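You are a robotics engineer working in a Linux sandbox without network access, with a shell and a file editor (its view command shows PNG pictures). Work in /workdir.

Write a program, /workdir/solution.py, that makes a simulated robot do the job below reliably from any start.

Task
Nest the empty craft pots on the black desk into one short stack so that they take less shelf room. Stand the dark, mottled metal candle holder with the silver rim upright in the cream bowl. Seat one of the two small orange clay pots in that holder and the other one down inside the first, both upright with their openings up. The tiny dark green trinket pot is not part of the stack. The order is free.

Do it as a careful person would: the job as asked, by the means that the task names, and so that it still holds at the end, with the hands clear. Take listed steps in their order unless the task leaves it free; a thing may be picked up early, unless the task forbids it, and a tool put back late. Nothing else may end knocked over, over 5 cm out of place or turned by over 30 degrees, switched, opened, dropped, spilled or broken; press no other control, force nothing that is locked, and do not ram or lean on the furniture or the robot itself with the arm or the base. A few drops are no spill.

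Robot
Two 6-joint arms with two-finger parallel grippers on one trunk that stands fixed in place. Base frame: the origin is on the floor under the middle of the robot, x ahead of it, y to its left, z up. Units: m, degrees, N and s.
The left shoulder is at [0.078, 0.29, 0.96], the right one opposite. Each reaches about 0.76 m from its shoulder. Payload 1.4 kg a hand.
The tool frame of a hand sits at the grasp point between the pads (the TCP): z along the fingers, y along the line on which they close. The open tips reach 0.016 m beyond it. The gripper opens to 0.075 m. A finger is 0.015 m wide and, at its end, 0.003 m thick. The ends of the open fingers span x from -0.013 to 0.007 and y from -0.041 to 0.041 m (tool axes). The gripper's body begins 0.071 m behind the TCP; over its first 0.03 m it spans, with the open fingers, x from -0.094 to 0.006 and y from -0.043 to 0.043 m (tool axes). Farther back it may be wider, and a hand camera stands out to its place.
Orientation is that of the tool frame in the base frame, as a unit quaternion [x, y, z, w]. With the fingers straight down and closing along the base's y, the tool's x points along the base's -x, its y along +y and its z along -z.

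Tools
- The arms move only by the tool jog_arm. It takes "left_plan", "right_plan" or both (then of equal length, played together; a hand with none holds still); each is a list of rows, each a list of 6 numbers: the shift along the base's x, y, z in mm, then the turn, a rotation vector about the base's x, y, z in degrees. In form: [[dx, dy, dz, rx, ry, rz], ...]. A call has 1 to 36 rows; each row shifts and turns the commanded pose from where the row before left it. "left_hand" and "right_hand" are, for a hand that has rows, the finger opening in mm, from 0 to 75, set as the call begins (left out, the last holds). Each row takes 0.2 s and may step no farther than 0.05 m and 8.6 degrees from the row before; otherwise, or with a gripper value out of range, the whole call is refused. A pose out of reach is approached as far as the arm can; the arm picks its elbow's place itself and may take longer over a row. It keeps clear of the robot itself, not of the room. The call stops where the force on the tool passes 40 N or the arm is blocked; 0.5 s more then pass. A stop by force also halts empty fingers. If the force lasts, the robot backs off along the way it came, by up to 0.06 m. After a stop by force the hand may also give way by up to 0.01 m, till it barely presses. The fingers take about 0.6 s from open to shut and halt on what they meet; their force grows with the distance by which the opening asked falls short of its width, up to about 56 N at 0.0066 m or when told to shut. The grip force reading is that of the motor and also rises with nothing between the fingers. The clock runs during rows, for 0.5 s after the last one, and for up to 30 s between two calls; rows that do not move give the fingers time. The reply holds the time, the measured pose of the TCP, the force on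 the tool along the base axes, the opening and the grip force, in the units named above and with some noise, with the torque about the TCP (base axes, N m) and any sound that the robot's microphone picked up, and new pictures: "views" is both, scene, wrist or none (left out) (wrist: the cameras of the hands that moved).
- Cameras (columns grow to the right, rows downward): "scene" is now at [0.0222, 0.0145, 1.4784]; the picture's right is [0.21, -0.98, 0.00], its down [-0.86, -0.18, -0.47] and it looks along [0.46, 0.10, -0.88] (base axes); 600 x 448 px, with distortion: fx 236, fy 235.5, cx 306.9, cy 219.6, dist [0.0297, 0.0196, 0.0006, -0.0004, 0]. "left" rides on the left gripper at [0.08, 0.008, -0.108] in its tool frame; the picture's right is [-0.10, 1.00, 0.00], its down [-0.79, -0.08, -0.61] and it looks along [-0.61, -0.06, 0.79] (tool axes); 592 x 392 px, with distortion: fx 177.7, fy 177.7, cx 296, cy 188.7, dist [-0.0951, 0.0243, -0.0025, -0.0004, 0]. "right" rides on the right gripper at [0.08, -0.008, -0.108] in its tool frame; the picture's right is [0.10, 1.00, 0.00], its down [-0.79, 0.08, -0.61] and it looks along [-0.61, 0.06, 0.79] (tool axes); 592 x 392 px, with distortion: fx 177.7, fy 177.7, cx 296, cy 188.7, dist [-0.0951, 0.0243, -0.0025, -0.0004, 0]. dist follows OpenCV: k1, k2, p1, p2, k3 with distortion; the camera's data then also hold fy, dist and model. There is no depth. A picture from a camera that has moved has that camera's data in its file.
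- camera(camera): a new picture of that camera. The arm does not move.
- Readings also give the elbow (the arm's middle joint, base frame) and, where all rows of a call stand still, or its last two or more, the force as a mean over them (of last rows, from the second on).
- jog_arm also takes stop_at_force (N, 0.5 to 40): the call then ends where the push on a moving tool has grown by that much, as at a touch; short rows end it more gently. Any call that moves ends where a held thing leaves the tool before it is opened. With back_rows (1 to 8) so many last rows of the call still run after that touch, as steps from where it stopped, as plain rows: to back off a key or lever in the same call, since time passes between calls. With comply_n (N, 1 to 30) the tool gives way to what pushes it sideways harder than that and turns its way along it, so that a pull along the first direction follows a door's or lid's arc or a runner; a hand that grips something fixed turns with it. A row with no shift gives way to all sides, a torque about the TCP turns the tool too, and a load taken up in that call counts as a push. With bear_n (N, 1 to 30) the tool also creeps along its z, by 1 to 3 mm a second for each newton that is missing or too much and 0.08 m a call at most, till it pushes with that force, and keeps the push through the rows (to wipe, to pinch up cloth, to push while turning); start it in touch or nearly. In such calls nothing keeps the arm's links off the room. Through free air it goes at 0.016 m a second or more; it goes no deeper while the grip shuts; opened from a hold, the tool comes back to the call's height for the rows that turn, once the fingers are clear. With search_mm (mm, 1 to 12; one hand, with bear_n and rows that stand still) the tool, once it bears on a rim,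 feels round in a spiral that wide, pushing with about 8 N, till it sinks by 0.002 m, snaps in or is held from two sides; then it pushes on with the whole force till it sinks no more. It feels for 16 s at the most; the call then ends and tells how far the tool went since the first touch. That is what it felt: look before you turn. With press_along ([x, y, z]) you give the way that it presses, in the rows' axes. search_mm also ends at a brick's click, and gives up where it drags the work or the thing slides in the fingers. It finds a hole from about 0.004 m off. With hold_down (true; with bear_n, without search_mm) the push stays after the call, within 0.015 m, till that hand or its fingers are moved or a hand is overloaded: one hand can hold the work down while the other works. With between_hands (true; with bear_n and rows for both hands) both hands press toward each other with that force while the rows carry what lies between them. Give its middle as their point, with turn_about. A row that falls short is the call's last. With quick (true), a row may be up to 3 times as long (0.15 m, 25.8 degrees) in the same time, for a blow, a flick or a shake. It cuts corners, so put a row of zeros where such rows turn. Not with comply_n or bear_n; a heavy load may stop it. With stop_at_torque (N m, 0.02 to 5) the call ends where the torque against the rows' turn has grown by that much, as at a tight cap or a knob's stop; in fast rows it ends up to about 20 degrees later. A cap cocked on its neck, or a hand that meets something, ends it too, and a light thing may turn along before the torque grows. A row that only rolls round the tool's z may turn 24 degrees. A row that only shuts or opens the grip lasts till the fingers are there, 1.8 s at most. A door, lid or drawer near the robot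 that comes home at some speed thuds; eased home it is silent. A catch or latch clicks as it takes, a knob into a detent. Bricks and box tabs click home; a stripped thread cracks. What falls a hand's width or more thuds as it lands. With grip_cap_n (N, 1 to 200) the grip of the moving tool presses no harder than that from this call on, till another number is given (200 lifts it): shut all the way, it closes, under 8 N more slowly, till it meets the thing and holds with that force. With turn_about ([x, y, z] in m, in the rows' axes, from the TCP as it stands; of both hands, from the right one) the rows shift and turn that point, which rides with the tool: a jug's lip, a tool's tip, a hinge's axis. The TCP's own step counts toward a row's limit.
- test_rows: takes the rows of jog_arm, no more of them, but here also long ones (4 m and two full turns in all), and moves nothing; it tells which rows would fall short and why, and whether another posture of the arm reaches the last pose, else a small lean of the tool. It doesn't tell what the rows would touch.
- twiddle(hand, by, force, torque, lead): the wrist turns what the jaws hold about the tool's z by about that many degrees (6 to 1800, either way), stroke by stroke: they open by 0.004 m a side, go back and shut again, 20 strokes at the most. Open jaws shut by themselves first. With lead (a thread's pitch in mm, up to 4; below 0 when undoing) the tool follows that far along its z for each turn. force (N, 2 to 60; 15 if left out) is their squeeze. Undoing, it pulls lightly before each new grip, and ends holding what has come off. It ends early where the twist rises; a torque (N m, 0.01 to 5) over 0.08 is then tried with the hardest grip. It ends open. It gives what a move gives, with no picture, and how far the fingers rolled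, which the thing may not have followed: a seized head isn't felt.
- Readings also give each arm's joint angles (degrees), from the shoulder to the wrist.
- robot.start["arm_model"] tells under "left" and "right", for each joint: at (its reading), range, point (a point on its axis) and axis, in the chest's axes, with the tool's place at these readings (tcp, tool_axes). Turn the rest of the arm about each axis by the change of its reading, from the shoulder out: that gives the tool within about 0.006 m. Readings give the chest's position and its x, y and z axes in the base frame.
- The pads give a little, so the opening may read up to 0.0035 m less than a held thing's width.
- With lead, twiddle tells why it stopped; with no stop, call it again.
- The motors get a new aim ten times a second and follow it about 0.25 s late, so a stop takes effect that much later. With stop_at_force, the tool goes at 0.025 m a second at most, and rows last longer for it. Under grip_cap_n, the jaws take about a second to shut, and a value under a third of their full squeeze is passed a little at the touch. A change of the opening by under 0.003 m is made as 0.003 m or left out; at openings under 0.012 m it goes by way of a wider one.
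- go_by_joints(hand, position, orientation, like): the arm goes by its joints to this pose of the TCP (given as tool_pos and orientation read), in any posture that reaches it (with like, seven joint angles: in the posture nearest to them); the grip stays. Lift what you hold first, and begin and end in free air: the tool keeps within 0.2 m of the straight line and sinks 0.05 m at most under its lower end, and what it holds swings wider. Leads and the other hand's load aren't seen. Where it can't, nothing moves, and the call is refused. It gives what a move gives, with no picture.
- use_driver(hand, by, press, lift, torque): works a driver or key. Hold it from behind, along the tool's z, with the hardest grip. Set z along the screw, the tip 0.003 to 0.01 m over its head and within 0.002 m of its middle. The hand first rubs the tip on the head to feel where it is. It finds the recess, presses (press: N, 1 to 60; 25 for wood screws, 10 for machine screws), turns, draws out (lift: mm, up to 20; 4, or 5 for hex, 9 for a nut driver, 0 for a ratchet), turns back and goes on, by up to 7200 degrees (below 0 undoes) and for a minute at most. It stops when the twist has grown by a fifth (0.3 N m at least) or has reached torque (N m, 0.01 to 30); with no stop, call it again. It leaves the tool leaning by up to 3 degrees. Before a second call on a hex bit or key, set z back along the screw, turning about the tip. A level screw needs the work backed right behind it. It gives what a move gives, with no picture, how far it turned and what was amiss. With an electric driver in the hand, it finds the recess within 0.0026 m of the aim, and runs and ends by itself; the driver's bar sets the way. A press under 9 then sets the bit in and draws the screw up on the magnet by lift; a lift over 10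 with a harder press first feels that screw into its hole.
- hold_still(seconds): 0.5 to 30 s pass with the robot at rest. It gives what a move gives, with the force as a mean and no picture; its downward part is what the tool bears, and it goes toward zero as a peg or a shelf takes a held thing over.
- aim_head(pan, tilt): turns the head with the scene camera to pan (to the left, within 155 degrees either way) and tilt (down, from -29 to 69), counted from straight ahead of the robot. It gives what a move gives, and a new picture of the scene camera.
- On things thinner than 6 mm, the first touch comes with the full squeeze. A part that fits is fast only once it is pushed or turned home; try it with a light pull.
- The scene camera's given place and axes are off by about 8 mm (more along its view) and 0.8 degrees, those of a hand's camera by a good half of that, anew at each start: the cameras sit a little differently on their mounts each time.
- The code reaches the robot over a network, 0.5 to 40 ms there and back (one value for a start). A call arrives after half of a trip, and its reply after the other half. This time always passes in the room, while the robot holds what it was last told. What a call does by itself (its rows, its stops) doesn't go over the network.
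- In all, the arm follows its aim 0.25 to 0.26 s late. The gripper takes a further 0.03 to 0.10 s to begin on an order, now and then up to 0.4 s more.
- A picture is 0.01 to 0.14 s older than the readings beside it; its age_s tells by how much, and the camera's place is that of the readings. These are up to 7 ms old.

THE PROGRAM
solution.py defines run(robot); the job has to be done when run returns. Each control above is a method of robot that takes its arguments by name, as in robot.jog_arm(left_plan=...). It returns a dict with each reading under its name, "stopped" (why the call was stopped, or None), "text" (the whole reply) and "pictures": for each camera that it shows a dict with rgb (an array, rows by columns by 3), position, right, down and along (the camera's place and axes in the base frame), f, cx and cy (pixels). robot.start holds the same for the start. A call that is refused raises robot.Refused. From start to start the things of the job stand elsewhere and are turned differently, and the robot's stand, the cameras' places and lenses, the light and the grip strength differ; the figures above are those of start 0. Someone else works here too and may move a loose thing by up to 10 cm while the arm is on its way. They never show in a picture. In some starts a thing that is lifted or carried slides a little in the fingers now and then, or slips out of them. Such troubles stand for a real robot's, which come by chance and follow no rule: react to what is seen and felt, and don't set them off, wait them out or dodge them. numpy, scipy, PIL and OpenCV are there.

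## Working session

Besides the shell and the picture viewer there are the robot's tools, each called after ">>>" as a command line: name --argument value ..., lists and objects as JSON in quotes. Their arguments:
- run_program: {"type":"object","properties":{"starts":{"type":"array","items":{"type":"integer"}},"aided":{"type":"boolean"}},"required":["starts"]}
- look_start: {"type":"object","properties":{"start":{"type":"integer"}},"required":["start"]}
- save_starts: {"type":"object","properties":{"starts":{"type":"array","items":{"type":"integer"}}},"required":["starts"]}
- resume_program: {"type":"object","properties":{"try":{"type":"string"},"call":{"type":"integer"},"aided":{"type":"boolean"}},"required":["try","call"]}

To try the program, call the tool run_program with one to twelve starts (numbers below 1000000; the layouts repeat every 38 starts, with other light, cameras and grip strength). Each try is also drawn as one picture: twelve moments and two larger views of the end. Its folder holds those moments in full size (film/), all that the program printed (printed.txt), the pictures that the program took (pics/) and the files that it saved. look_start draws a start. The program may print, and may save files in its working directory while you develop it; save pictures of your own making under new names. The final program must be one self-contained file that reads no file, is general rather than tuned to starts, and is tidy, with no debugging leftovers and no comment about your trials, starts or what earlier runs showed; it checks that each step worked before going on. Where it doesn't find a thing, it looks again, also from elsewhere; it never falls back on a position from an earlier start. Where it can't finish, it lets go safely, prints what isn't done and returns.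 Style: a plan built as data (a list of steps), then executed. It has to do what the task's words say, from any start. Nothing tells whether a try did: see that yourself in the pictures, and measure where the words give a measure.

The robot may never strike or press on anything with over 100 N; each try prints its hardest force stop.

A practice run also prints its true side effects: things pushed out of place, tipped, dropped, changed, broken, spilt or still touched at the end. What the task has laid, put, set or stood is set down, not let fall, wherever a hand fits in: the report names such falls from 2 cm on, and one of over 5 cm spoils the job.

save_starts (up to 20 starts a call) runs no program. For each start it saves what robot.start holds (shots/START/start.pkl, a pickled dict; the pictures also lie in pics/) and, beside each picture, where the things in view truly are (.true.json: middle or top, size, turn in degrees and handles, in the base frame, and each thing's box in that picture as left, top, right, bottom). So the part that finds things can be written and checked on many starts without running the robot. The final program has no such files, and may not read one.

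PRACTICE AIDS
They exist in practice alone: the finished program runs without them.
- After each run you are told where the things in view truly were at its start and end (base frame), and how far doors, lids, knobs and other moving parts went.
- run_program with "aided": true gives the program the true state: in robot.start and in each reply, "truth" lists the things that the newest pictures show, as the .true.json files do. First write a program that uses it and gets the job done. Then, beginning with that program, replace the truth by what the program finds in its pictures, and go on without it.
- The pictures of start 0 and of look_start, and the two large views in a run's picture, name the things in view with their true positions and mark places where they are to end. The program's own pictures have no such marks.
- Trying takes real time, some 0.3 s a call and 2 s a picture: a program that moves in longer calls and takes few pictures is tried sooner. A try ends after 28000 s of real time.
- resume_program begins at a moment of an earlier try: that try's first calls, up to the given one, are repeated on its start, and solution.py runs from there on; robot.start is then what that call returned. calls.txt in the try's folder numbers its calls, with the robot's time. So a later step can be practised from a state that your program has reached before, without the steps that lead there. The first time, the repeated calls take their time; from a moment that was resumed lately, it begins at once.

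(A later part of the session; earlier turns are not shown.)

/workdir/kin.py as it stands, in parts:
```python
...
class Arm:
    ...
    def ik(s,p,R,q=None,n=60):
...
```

View /workdir/v/a.png

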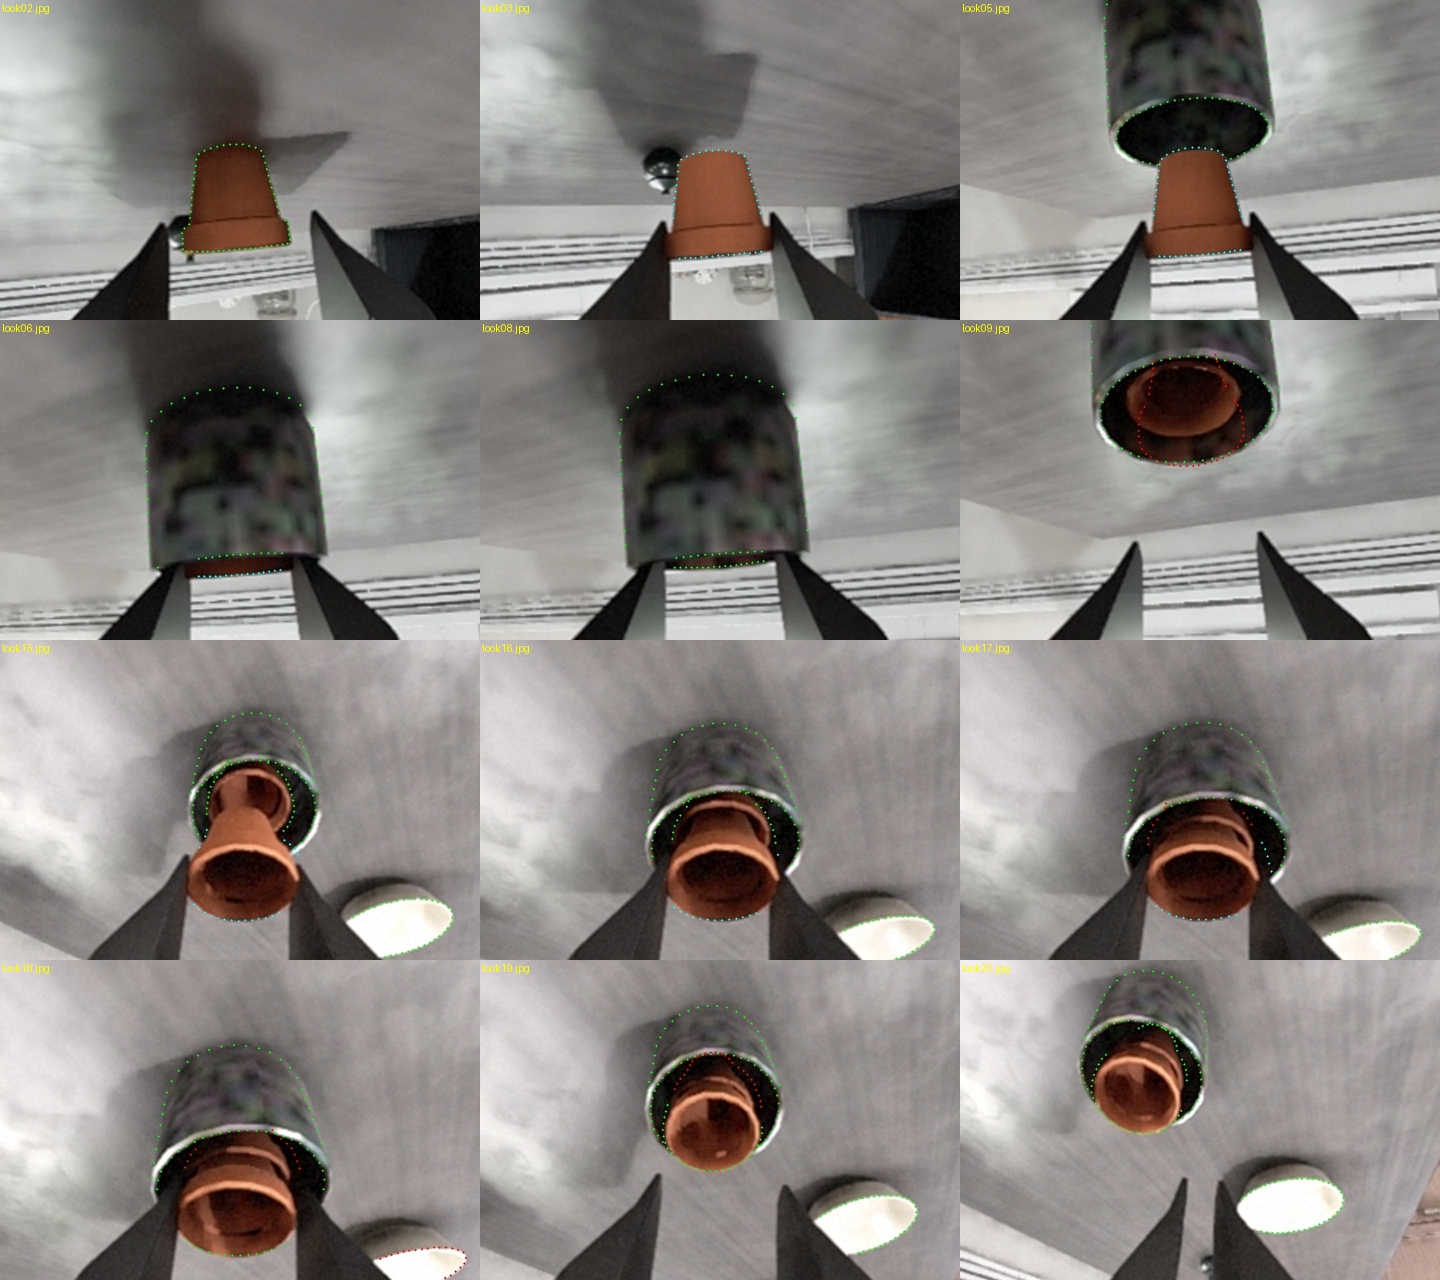

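```bash
cd /workdir && ls runs/006_start30 runs/006_start30/film | head -70; ls start0 start0/pics; cat start0/*.txt 2>/dev/null | head -40; python3 -c "
from PIL import Image
im=Image.open('start0/pics/000_scene.png'); print(im.size)
im.resize((im.width*2,im.height*2),Image.BICUBIC).save('v/a.png')"
```

```text
runs/006_start30:
calls.txt
film
film.png
log.pkl
look00.jpg
look01.jpg
look02.jpg
look03.jpg
look04.jpg
look05.jpg
look06.jpg
look07.jpg
look08.jpg
look09.jpg
look10.jpg
look11.jpg
look12.jpg
look13.jpg
look14.jpg
look15.jpg
look16.jpg
look17.jpg
look18.jpg
look19.jpg
look20.jpg
look21.jpg
look22.jpg
look23.jpg
look24.jpg
look25.jpg
look26.jpg
look27.jpg
look28.jpg
look29.jpg
pics
printed.txt
solution.py

runs/006_start30/film:
00_0s.png
01_19s.png
02_27s.png
03_46s.png
04_66s.png
05_83s.png
06_101s.png
07_121s.png
08_145s.png
09_173s.png
10_193s.png
11_222s.png
start0:
pics

start0/pics:
000_left.json
000_left.png
000_right.json
000_right.png
000_scene.json
000_scene.png
(600, 448)
```

View /workdir/v/a.png

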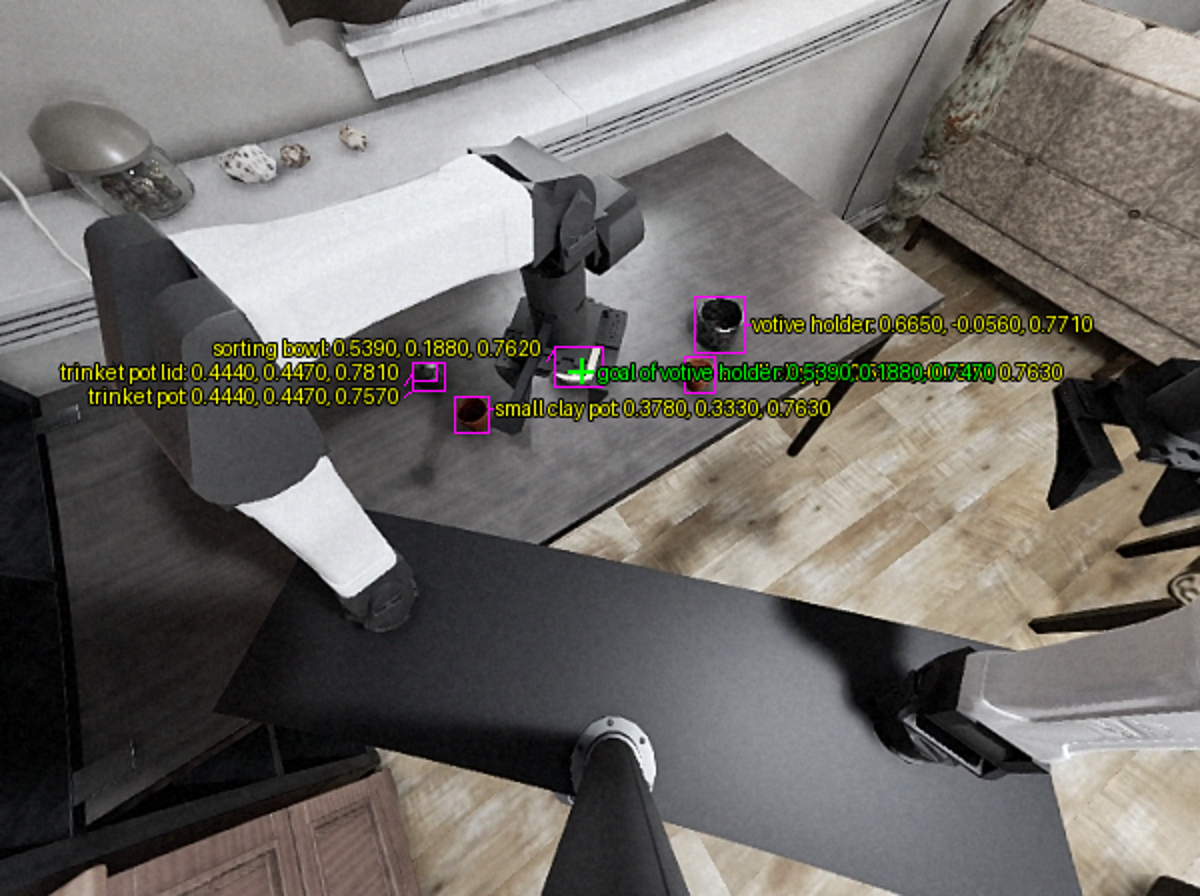

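```bash
cd /workdir && python3 -c "
from PIL import Image
im=Image.open('runs/006_start30/film.png'); print(im.size)
im.crop((150,750,560,850)).resize((1640,400),Image.LANCZOS).save('v/a.png')"; tail -5 runs/006_start30/calls.txt; python3 - <<'E'
import pickle
s,log=pickle.load(open('runs/006_start30/log.pkl','rb'))
for i in (47,48,49,50,51,52,53,54,55,56,57,58,60,92,93,94,95,96,97,98,99,100,101,105,115,120,125,143,145,147,149):
    n,k,r=log[i]
    print(i,r['t'],[(t['name'][:7],t['centre'],t['yaw'],t['tilt']) for t in r.get('truth',[]) if 'clay' in t['name'] or 'hold' in t['name']])
E
```

```text
(1280, 1000)
146 211.4 s jog_arm
147 214.1 s jog_arm
148 214.8 s jog_arm
149 216.1 s jog_arm
150 222.4 s jog_arm
47 77.2 [('votive ', [0.41, -0.244, 0.771], 125.0, 0), ('small c', [0.367, 0.015, 0.763], 9.0, 0), ('small c', [0.412, -0.246, 0.782], -28.0, 5)]
48 78.2 [('votive ', [0.41, -0.244, 0.771], 125.0, 0), ('small c', [0.367, 0.015, 0.763], 9.0, 0), ('small c', [0.412, -0.246, 0.782], -28.0, 5)]
49 79.1 [('votive ', [0.41, -0.243, 0.771], 125.0, 0), ('small c', [0.367, 0.015, 0.763], 9.0, 0), ('small c', [0.41, -0.245, 0.782], -28.0, 5)]
50 79.8 [('votive ', [0.409, -0.243, 0.771], 125.0, 0), ('small c', [0.367, 0.015, 0.763], 9.0, 0), ('small c', [0.41, -0.245, 0.782], -28.0, 5)]
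51 81.2 [('votive ', [0.41, -0.243, 0.771], 125.0, 0), ('small c', [0.367, 0.015, 0.763], 9.0, 0), ('small c', [0.412, -0.247, 0.782], -28.0, 4)]
52 82.2 [('votive ', [0.41, -0.243, 0.771], 125.0, 0), ('small c', [0.367, 0.015, 0.763], 9.0, 0), ('small c', [0.412, -0.247, 0.782], -28.0, 4)]
53 83.1 [('votive ', [0.41, -0.243, 0.771], 125.0, 0), ('small c', [0.367, 0.015, 0.763], 9.0, 0), ('small c', [0.412, -0.247, 0.782], -28.0, 4)]
54 83.8 [('votive ', [0.41, -0.243, 0.771], 125.0, 0), ('small c', [0.367, 0.015, 0.763], 9.0, 0), ('small c', [0.412, -0.247, 0.782], -28.0, 4)]
55 85.5 [('votive ', [0.41, -0.244, 0.771], 126.0, 0), ('small c', [0.367, 0.015, 0.763], 9.0, 0), ('small c', [0.411, -0.248, 0.767], -32.0, 0)]
56 86.2 [('votive ', [0.41, -0.244, 0.771], 126.0, 0), ('small c', [0.367, 0.015, 0.763], 9.0, 0), ('small c', [0.411, -0.248, 0.767], -32.0, 0)]
57 89.0 [('votive ', [0.403, -0.232, 0.771], 130.0, 0), ('small c', [0.367, 0.015, 0.763], 9.0, 0), ('small c', [0.404, -0.236, 0.767], -28.0, 0)]
58 89.9 [('votive ', [0.403, -0.232, 0.771], 130.0, 0), ('small c', [0.367, 0.015, 0.763], 9.0, 0), ('small c', [0.404, -0.236, 0.767], -28.0, 0)]
60 91.6 [('votive ', [0.403, -0.232, 0.771], 130.0, 0), ('small c', [0.367, 0.015, 0.763], 9.0, 0), ('small c', [0.404, -0.236, 0.767], -28.0, 0)]
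92 144.6 [('votive ', [0.403, -0.232, 0.771], 130.0, 0), ('small c', [0.405, -0.234, 0.803], -27.0, 7), ('small c', [0.405, -0.234, 0.767], -28.0, 0)]
93 145.3 [('votive ', [0.403, -0.232, 0.771], 130.0, 0), ('small c', [0.405, -0.234, 0.803], -27.0, 7), ('small c', [0.405, -0.234, 0.767], -28.0, 0)]
94 146.9 [('votive ', [0.403, -0.232, 0.771], 130.0, 0), ('small c', [0.408, -0.234, 0.794], -27.0, 7), ('small c', [0.41, -0.232, 0.767], -27.0, 0)]
95 147.8 [('votive ', [0.403, -0.232, 0.771], 130.0, 0), ('small c', [0.408, -0.234, 0.794], -27.0, 7), ('small c', [0.41, -0.232, 0.767], -27.0, 0)]
96 148.8 [('votive ', [0.403, -0.232, 0.771], 130.0, 0), ('small c', [0.408, -0.234, 0.794], -27.0, 7), ('small c', [0.41, -0.232, 0.767], -27.0, 0)]
97 149.5 [('votive ', [0.403, -0.232, 0.771], 130.0, 0), ('small c', [0.408, -0.234, 0.794], -27.0, 7), ('small c', [0.41, -0.232, 0.767], -27.0, 0)]
98 151.1 [('votive ', [0.404, -0.235, 0.771], 131.0, 0), ('small c', [0.41, -0.236, 0.794], -26.0, 7), ('small c', [0.411, -0.235, 0.767], -27.0, 0)]
99 151.9 [('votive ', [0.404, -0.235, 0.771], 131.0, 0), ('small c', [0.41, -0.236, 0.794], -26.0, 7), ('small c', [0.411, -0.235, 0.767], -27.0, 0)]
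100 154.5 [('votive ', [0.404, -0.235, 0.771], 130.0, 0), ('small c', [0.409, -0.236, 0.794], -26.0, 7), ('small c', [0.411, -0.235, 0.767], -27.0, 0)]
101 155.2 [('votive ', [0.404, -0.235, 0.771], 130.0, 0), ('small c', [0.409, -0.236, 0.794], -26.0, 7), ('small c', [0.411, -0.235, 0.767], -27.0, 0)]
105 165.1 [('votive ', [0.404, -0.235, 0.771], 130.0, 0), ('small c', [0.409, -0.236, 0.794], -26.0, 7), ('small c', [0.411, -0.235, 0.767], -27.0, 0)]
115 175.9 [('votive ', [0.404, -0.235, 0.771], 130.0, 0), ('small c', [0.41, -0.237, 0.794], -28.0, 6), ('small c', [0.412, -0.237, 0.767], -28.0, 0)]
120 180.6 [('votive ', [0.404, -0.235, 0.771], 130.0, 0), ('small c', [0.41, -0.238, 0.794], -28.0, 6), ('small c', [0.412, -0.237, 0.767], -28.0, 0)]
125 188.2 [('votive ', [0.399, -0.234, 0.852], 127.0, 1), ('small c', [0.406, -0.237, 0.875], -30.0, 5), ('small c', [0.408, -0.237, 0.848], -31.0, 1)]
143 209.2 [('votive ', [0.52, -0.024, 0.783], 146.0, 3), ('small c', [0.527, -0.024, 0.806], -12.0, 6), ('small c', [0.529, -0.025, 0.78], -12.0, 3)]
145 211.4 [('votive ', [0.523, -0.025, 0.78], 147.0, 2), ('small c', [0.53, -0.027, 0.802], -12.0, 4), ('small c', [0.531, -0.025, 0.776], -12.0, 2)]
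147 214.8 [('votive ', [0.52, -0.024, 0.78], 147.0, 7), ('small c', [0.53, -0.027, 0.802], -12.0, 6), ('small c', [0.529, -0.024, 0.775], -12.0, 7)]
149 222.4 [('votive ', [0.52, -0.024, 0.78], 147.0, 7), ('small c', [0.53, -0.027, 0.802], -12.0, 6), ('small c', [0.529, -0.024, 0.775], -12.0, 7)]
```

View /workdir/v/a.png

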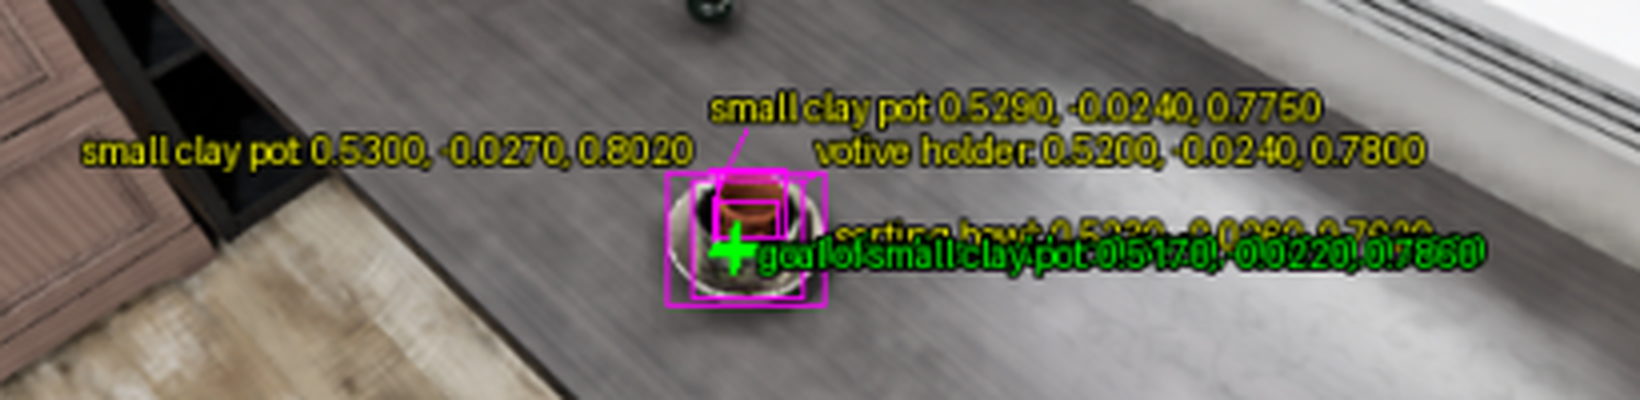

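```bash
cd /workdir && cat kin.py; cat lay.py; python3 - <<'E'
import pickle
s,log=pickle.load(open('runs/006_start30/log.pkl','rb'))
print(s['arm_model']['left']); print(log[55][2]['text'])
E
```

```text
import numpy as np
from scipy.spatial.transform import Rotation as Rot
class Arm:
    def __init__(s,start,side):
        m=start['arm_model'][side]
        k=[0,1,3,4,5,6]
        s.at=np.array(m['at'])[k]; s.rng=np.array(m['range'])[k]
        s.pt=np.array(m['point'])[k]+np.array(start['chest position']); s.ax=np.array(m['axis'])[k]
        s.ax/=np.linalg.norm(s.ax,axis=1)[:,None]
        s.tcp=np.array(m['tcp'])+np.array(start['chest position']); s.R0=Rot.from_matrix(np.array(m['tool_axes']).T).as_matrix()
    def fk(s,q):
        R=np.eye(3);t=np.zeros(3);P=[];A=[]
        for i in range(6):
            P.append(R@s.pt[i]+t);A.append(R@s.ax[i])
            Ri=Rot.from_rotvec(s.ax[i]*np.radians(q[i]-s.at[i])).as_matrix()
            t=t+R@(s.pt[i]-Ri@s.pt[i]);R=R@Ri
        return R@s.tcp+t,R@s.R0,np.array(P),np.array(A)
    def ik(s,p,R,q=None,n=60):
        q=s.at.copy() if q is None else np.array(q,float)
        for _ in range(n):
            x,Rx,P,A=s.fk(q)
            e=np.r_[p-x,0.2*Rot.from_matrix(R@Rx.T).as_rotvec()]
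            if np.linalg.norm(e)<1e-4:break
            J=np.vstack([np.cross(A,x-P).T,0.2*A.T])
            d=np.degrees(np.linalg.solve(J.T@J+1e-4*np.eye(6),J.T@e))
            d*=min(1,15/np.abs(d).max())
            q=np.clip(q+d,s.rng[:,0],s.rng[:,1])
        return q,np.linalg.norm(e)
def pose(yaw,tilt,roll=0):
    D=np.diag([-1.,1,-1])
    return (Rot.from_euler('z',yaw,degrees=True)*Rot.from_euler('y',-tilt,degrees=True)).as_matrix()@D@Rot.from_euler('z',roll,degrees=True).as_matrix()
if __name__=='__main__':
    import pickle
    d=pickle.load(open('shots/0/start.pkl','rb'))
    a=Arm(d,'left')
    print(a.fk(a.at)[:2])
    x,R,P,A=a.fk([0,0,90,0,90,0]);print(x,R,P,A,sep='\n')
    for roll in (0,90):
      for z in (0.78,0.82,0.87):
        out=[]
        for tilt in range(0,91,10):
            q=None;ok=[]
            for r in np.arange(0.25,0.85,0.005):
                q2,e=a.ik(np.array([0.06+r,0.3,z]),pose(0,tilt,roll),q)
                if e<1e-3: ok.append((r,q2));q=q2
            out.append(f'{tilt}:{ok[0][0]:.2f}-{ok[-1][0]:.3f}' if ok else '-')
        print(roll,z,*out)
    print(ok[-1])
import json,numpy as np
def layout(s):
    T={}
    for c in ['scene','left','right']:
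        for t in json.load(open(f'shots/{s}/pics/000_{c}.true.json'))['things']:
            T[(t['name'],tuple(t['centre']))]=t
    g=lambda n:[np.array(k[1]) for k in sorted(T) if k[0]==n]
    return dict(bowl=g('sorting bowl')[0],holder=g('votive holder')[0],pots=g('small clay pot'),trinket=g('trinket pot'))
if __name__=='__main__':
  for s in range(38):
    L=layout(s)
    f=lambda p:'%.2f/%.2f'%(np.hypot(p[0]-.06,p[1]-.3),np.hypot(p[0]-.06,p[1]+.3))
    print(s,'bowl',f(L['bowl']),'holder',f(L['holder']),'pots',f(L['pots'][0]),f(L['pots'][1]))
{'at': [41.47, 11.4, 0.0, 88.92, 79.5, 90.11, 41.32], 'range': [[-148.0, 173.0], [-88.0, 118.0], [0.0, 0.0], [2.0, 175.0], [-88.0, 88.0], [2.0, 178.0], [-118.0, 118.0]], 'point': [[0.06, 0.3, -0.0409], [0.075, 0.2867, 0.0], [0.075, 0.2867, 0.0], [0.1141, 0.2522, 0.2588], [0.3027, 0.0854, 0.2739], [0.3325, 0.0591, 0.2001], [0.3031, 0.0853, 0.1646]], 'axis': [[0.0, 0.0, -1.0], [0.6622, 0.7493, 0.0], [0.0, 0.0, 0.0], [0.6622, 0.7493, 0.0], [0.6622, 0.7493, 0.0], [0.7493, -0.6622, 0.0032], [-0.0036, 0.0007, 1.0]], 'slides': [False, False, False, False, False, False, False], 'tcp': [0.2595, 0.0853, 0.0335], 'tool_axes': [[-1.0, 0.0027, -0.0036], [0.0027, 1.0, -0.0007], [0.0036, -0.0007, -1.0]]}
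t: 85.5
left_tool_pos: [0.4127, -0.2468, 0.8035]
left_orientation: [0.434, 0.798, -0.188, 0.373]
left_ft_force: [-1.1, 0.4, 5.0]
left_mean force: [-0.35, 0.06, 5.58]
left_ft_torque: [0.12, 0.08, 0.01]
left_opening: 0.058
left_finger_force: 0.1
left_joint angles: [57.7, 64.4, 0.0, 58.0, 8.3, 91.9, -0.2]
left_elbow: [0.1979, 0.082, 1.0742]
right_tool_pos: [0.2712, -0.4719, 1.0214]
right_orientation: [0.212, 0.953, -0.049, 0.213]
right_ft_force: [-0.7, 0.6, -0.5]
right_mean force: [-0.45, 0.73, -0.61]
right_ft_torque: [-0.03, -0.01, -0.05]
right_opening: 0.0745
right_finger_force: 0.0
right_joint angles: [-40.8, -12.6, 0.0, 107.2, 61.0, 83.6, -14.3]
right_elbow: [0.0318, -0.276, 1.2179]
left joints allow a turn about the tool's z of: [120.0, -120.0]
chest position: [-0.0001, 0.0001, 0.9601]
chest axes: [[1.0, 0.0, 0.0001], [0.0, 1.0, -0.0001], [-0.0001, 0.0001, 1.0]]
head pan, tilt: [-0.1, 52.0]
```

```bash
cd /workdir && cat > jlag.py <<'E'
import pickle,sys,numpy as np
from scipy.spatial.transform import Rotation as Rot
from kin import Arm
np.set_printoptions(precision=1,suppress=True,linewidth=200,sign=' ')
def series(f,side):
    s,log=pickle.load(open(f,'rb'))
    arm=Arm(s,side)
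    p=np.array(s[f'{side}_tool_pos'],float);R=Rot.from_quat(s[f'{side}_orientation']).as_matrix()
    out=[];qc=None
    for i,(n,k,r) in enumerate(log):
        rows=k.get(f'{side}_plan')
        if not rows: continue
        for row in rows:
            p=p+np.array(row[:3])/1000;R=Rot.from_rotvec(row[3:],degrees=True).as_matrix()@R
        q=np.array(r[f'{side}_joint angles'])[[0,1,3,4,5,6]]
        pr=np.array(r[f'{side}_tool_pos']);Rr=Rot.from_quat(r[f'{side}_orientation']).as_matrix()
        q2,e=arm.ik(pr,Rr,q)
        qc,e=arm.ik(p,R,q)
        out.append((i,r['t'],qc,q2,q,p-pr,np.abs(np.array(rows)).sum()>0,r[f'{side}_opening'],r[f'{side}_ft_force']))
        if r['stopped'] or 'out of reach' in r['text']: p,R=pr,Rr
    return out
if __name__=='__main__':
    o=series(sys.argv[1],sys.argv[2]);prev=o[0]
    for x in o:
        if x[6]: print(x[0],'dqc',x[2]-prev[2],'dq',x[3]-prev[3],'err',x[2]-x[3],'mm',x[5]*1000,'fk',(x[3]-x[4])[:4])
        prev=x
E
python3 jlag.py runs/006_start30/log.pkl left
```

```text
0 dqc [ 0.  0.  0.  0.  0.  0.] dq [ 0.  0.  0.  0.  0.  0.] err [-0.3 -0.5  0.7 -0.6 -0.4 -0.2] mm [-0.6  0.9 -0.5] fk [ 0.   0.1 -0.1 -0. ]
5 dqc [-35.7   7.5 -15.4  23.6  -3.4 -10.5] dq [-35.7   7.1 -14.4  22.4  -3.4 -10.5] err [-0.2 -0.1 -0.6  0.7 -0.3 -0.3] mm [-0.8 -0.1  3.1] fk [ 0.1  0.1 -0.1  0.1]
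13 dqc [ 58.1  68.6 -50.2 -46.2   6.6  14.3] dq [ 57.5  67.8 -50.5 -45.4   5.9  14. ] err [ 0.3  0.7 -0.3 -0.2  0.4  0.1] mm [ 0.2 -2.5 -5. ] fk [ 0.  0.  0.  0.]
15 dqc [  1.    0.8  11.6 -11.4   2.3  -0.8] dq [  1.1   1.3  10.  -10.6   2.3  -0.3] err [ 0.2  0.2  1.3 -1.   0.4 -0.5] mm [-3.8  0.3 -8.8] fk [-0.   0.  -0.  -0.1]
16 dqc [ 0.2  0.2  1.1 -0.9  0.3 -0.4] dq [ 0.1  0.   1.9 -1.4  0.5 -0.6] err [ 0.3  0.4  0.6 -0.4  0.3 -0.3] mm [-3.1 -1.4 -7.5] fk [-0.   0.1 -0.1 -0. ]
18 dqc [-0.1  4.7  2.6 -7.9  0.   0.5] dq [ 0.1  4.7  2.3 -7.2  0.1  0.1] err [ 0.1  0.4  0.9 -1.1  0.1  0. ] mm [-2.9 -0.2 -7.5] fk [ 0.  0. -0.  0.]
20 dqc [ 0.3  0.1  0.6 -1.6  0.9  0.2] dq [ 0.1  0.3  0.8 -2.1  0.4  0.2] err [ 0.3  0.3  0.6 -0.5  0.5  0.1] mm [-3.4 -0.9 -6.1] fk [-0.1  0.   0.  -0.1]
21 dqc [ 0.1 -0.2 -0.1  0.2  0.2  0.4] dq [ 0.2  0.  -0.1  0.1  0.5  0.5] err [ 0.2  0.1  0.7 -0.4  0.2 -0. ] mm [-3.1 -0.9 -4.6] fk [ 0.   0.  -0.1  0.1]
22 dqc [-0.1 -0.2  0.   0.1 -0.3 -0. ] dq [ 0. -0.  0. -0.  0.  0.] err [ 0.1 -0.   0.6 -0.3 -0.  -0. ] mm [-2.8 -0.9 -3. ] fk [ 0.   0.  -0.1  0. ]
23 dqc [-0.1 -0.2 -0.   0.1 -0.3 -0. ] dq [-0.  0. -0.  0. -0. -0.] err [ 0.1 -0.2  0.6 -0.2 -0.3 -0. ] mm [-2.5 -1.1 -1.5] fk [-0.   0.  -0.1 -0.1]
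24 dqc [-0.1 -0.2  0.   0.1 -0.2 -0. ] dq [-0.1 -0.1  0.5 -0.5 -0.7 -0.1] err [ 0.1 -0.3  0.1  0.4  0.2  0.1] mm [-1.2 -0.2  1. ] fk [ 0.   0.   0.  -0.1]
25 dqc [-0.  -0.1 -0.5  0.6  0.4  0.1] dq [-0.   0.  -0.   0.4  0.3  0.3] err [ 0.1 -0.4 -0.3  0.5  0.3 -0.1] mm [ 1.  -0.8  4.6] fk [ 0. -0. -0.  0.]
28 dqc [-0.1 -8.7 -4.  13.  -0.1  0.2] dq [-0.1 -7.8 -2.5 12.2 -0.1 -0.1] err [ 0.2 -1.3 -1.2  0.9  0.3  0.2] mm [ 4.3 -2.7 19.3] fk [-0.   0.   0.1  0. ]
29 dqc [ 0.  -0.6 -0.9  0.3  0.1  0. ] dq [ 0.1 -0.6 -1.7  1.3  0.1  0.1] err [ 0.2 -1.3 -0.4 -0.1  0.3  0.1] mm [ 3.6 -2.4 16.9] fk [ 0.   0.1 -0.2  0.2]
31 dqc [ 39.    6.2 -13.8   8.8   0.7  -0.3] dq [ 38.9   4.6 -14.1   9.    0.9   0. ] err [ 0.3  0.3 -0.1 -0.4  0.  -0.2] mm [-2.3 -2.7 -2. ] fk [ 0.   0.1 -0.3  0.2]
32 dqc [ 0.3  0.7  0.9 -0.9 -0.  -0.1] dq [ 0.3  0.5  0.4 -0.8 -0.  -0. ] err [ 0.3  0.6  0.4 -0.5  0.  -0.3] mm [-2.8 -0.9 -7.6] fk [-0.   0.1 -0.2  0.1]
33 dqc [ 0.   0.4  0.6 -0.3 -0.  -0.1] dq [ 0.   0.4  0.5 -0.3 -0.1 -0.1] err [ 0.3  0.5  0.4 -0.5  0.1 -0.3] mm [-2.7 -0.7 -7.3] fk [-0.   0.1  0.1 -0.2]
35 dqc [ 0.1 -0.8  3.4 -1.4 -1.7 -0.2] dq [ 0.2 -0.1  3.  -0.9 -1.  -0.2] err [ 0.2 -0.2  0.8 -1.  -0.6 -0.3] mm [-3.3 -2.1 -1.2] fk [-0.  -0.  -0.1  0. ]
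36 dqc [-0.1 -0.7  0.6 -0.5 -0.6 -0. ] dq [-0.   0.   0.8 -0.8 -0.9 -0.2] err [ 0.2 -1.   0.7 -0.7 -0.3 -0.1] mm [-1.6 -2.2  7.4] fk [-0.   0.1 -0.2  0.1]
37 dqc [-0.  -0.7 -0.1  0.2  0.3  0.1] dq [-0.  -0.1  0.2 -0.1  0.   0.1] err [ 0.2 -1.6  0.5 -0.4  0.  -0.1] mm [-0.4 -2.9 15.2] fk [ 0.   0.1 -0.1  0. ]
38 dqc [ 0.  -0.6 -0.3  0.3  0.3  0.1] dq [-0.  -0.4 -0.1  0.6  0.1 -0. ] err [ 0.2 -1.8  0.3 -0.7  0.2 -0. ] mm [ 0.7 -4.6 19.2] fk [ 0.   0.  -0.2  0.2]
39 dqc [ 0.  -0.2 -0.2 -0.3  0.2  0.1] dq [ 0.  -0.6  0.1 -0.4  0.1  0. ] err [ 0.2 -1.4  0.  -0.6  0.3  0. ] mm [ 0.8 -4.5 17.2] fk [ 0.  -0.   0.2 -0.1]
41 dqc [-0.2  2.8 -6.6  6.5 -0.3  0.3] dq [-0.1  0.8 -5.9  5.8 -0.2 -0. ] err [ 0.2  0.6 -0.7  0.1  0.2  0.4] mm [-0.6 -2.1 -1.7] fk [ 0.  -0.  -0.  -0.1]
42 dqc [-0.   1.3 -0.6  0.5  0.   0.2] dq [-0.   1.1 -0.4  0.3  0.1  0.5] err [ 0.1  0.8 -0.8  0.2  0.1  0.1] mm [-0.7 -1.7 -3.7] fk [-0.  -0.   0.1 -0.1]
43 dqc [-0.   1.1 -0.6  0.5 -0.1 -0.1] dq [ 0.1  1.4 -0.8  0.5  0.1 -0. ] err [ 0.   0.5 -0.5  0.2 -0.2 -0. ] mm [-0.5 -1.  -2.7] fk [ 0.1 -0.1  0.   0.1]
44 dqc [-0.   4.1  4.5 -8.6  0.   0. ] dq [-0.   4.2  3.4 -7.5 -0.2 -0.1] err [ 0.1  0.4  0.5 -0.9 -0.   0.1] mm [-1.1 -0.2 -5.9] fk [ 0.   0.1 -0.1  0.1]
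45 dqc [-0.1 -0.3  1.3 -1.1 -0.1 -0. ] dq [ 0.  -0.1  1.  -1.6  0.1 -0. ] err [ 0.   0.2  0.8 -0.5 -0.2  0.1] mm [-2.   2.1 -6.9] fk [ 0. -0. -0. -0.]
46 dqc [-0.1 -0.2  0.4  0.3 -0.2  0. ] dq [-0.1 -0.1  0.3 -0.5 -0.2  0.1] err [ 0.   0.1  0.9  0.3 -0.1  0. ] mm [-3.6  4.  -7.8] fk [ 0.   0.   0.1 -0.2]
47 dqc [ 0.  -0.1  0.   0.7  0.  -0.1] dq [ 0.1  0.   0.1 -0.1  0.1  0.1] err [-0.   0.   0.8  1.1 -0.2 -0.1] mm [-4.5  6.3 -8.3] fk [-0.   0.   0.  -0.1]
48 dqc [-0.  -0.1 -0.   0.8 -0.  -0.1] dq [-0.  -0.   0.1 -0.  -0.  -0. ] err [-0.  -0.1  0.7  2.  -0.2 -0.2] mm [-5.5  8.4 -9. ] fk [-0.  -0.   0.1 -0.1]
49 dqc [-0.  -0.1 -0.1  0.8 -0.  -0.1] dq [-0.   0.1 -0.5  1.1 -0.1  0. ] err [-0.  -0.2  1.2  1.7 -0.1 -0.3] mm [-5.9  9.2 -9.4] fk [-0.1  0.1  0.  -0. ]
51 dqc [ 0.   0.8  2.1 -2.6  0.1 -0.1] dq [ 0.  -0.3  1.8 -2.9  0.  -0.1] err [ 0.   0.9  1.5  2.  -0.  -0.3] mm [ -9.1  14.1 -24.6] fk [-0.1 -0.   0.1 -0.1]
52 dqc [ 0.   0.4  0.1 -0.5 -0.  -0. ] dq [-0.   0.1 -0.  -0.  -0.  -0. ] err [ 0.   1.3  1.6  1.5 -0.  -0.3] mm [ -9.3  14.1 -28.3] fk [ 0.  0. -0.  0.]
53 dqc [-0.   0.4  0.1 -0.5 -0.  -0. ] dq [ 0.   0.1  0.  -0.2  0.1 -0. ] err [ 0.   1.7  1.7  1.1 -0.1 -0.3] mm [ -9.4  14.4 -32. ] fk [-0.   0.1 -0.  -0.1]
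57 dqc [-0.  -7.2 -6.8 11.4 -0.2 -0.1] dq [-0.1 -4.4 -4.9 12.9 -0.2 -0. ] err [ 0.1 -1.1 -0.3  0.3  0.  -0.1] mm [ 0.6 -2.2 13. ] fk [-0.   0.  -0.1 -0.1]
58 dqc [ 0.  -0.3 -0.7 -0.7  0.1  0. ] dq [ 0.  -0.4 -0.5 -0.4  0.2  0. ] err [ 0.1 -1.  -0.4 -0.  -0.  -0.1] mm [ 0.9 -3.6 14.4] fk [-0.  0. -0.  0.]
59 dqc [ 0.1 -0.2 -0.8 -0.8  0.   0. ] dq [-0.  -0.  -1.  -0.3 -0.1 -0. ] err [ 0.2 -1.2 -0.3 -0.5  0.1 -0.1] mm [ 0.9 -4.8 16.7] fk [-0.1 -0.   0.   0. ]
61 dqc [-0.  -0.2 -8.1  9.3  0.1  0. ] dq [ 0.  -0.8 -7.4  8.1 -0.  -0.2] err [ 0.1 -0.6 -1.1  0.8 -0.   0. ] mm [-0.1 -1.7 12.5] fk [ 0.   0.2 -0.3  0.2]
62 dqc [-88.1 -66.1  61.5  25.9  -8.5 -14.9] dq [-87.7 -66.1  60.7  25.4  -8.4 -14.6] err [-0.4 -0.7 -0.3  1.3 -0.1 -0.2] mm [-5.  -0.8  3.6] fk [ 0. -0.  0. -0.]
63 dqc [-12.7  -7.    1.4   8.9  -0.7  -2.5] dq [-12.7  -7.4   1.4   9.1  -0.6  -2.3] err [-0.4 -0.4 -0.4  1.1 -0.2 -0.4] mm [-3.5 -1.5  2.3] fk [ 0.  -0.1  0.1 -0.1]
```

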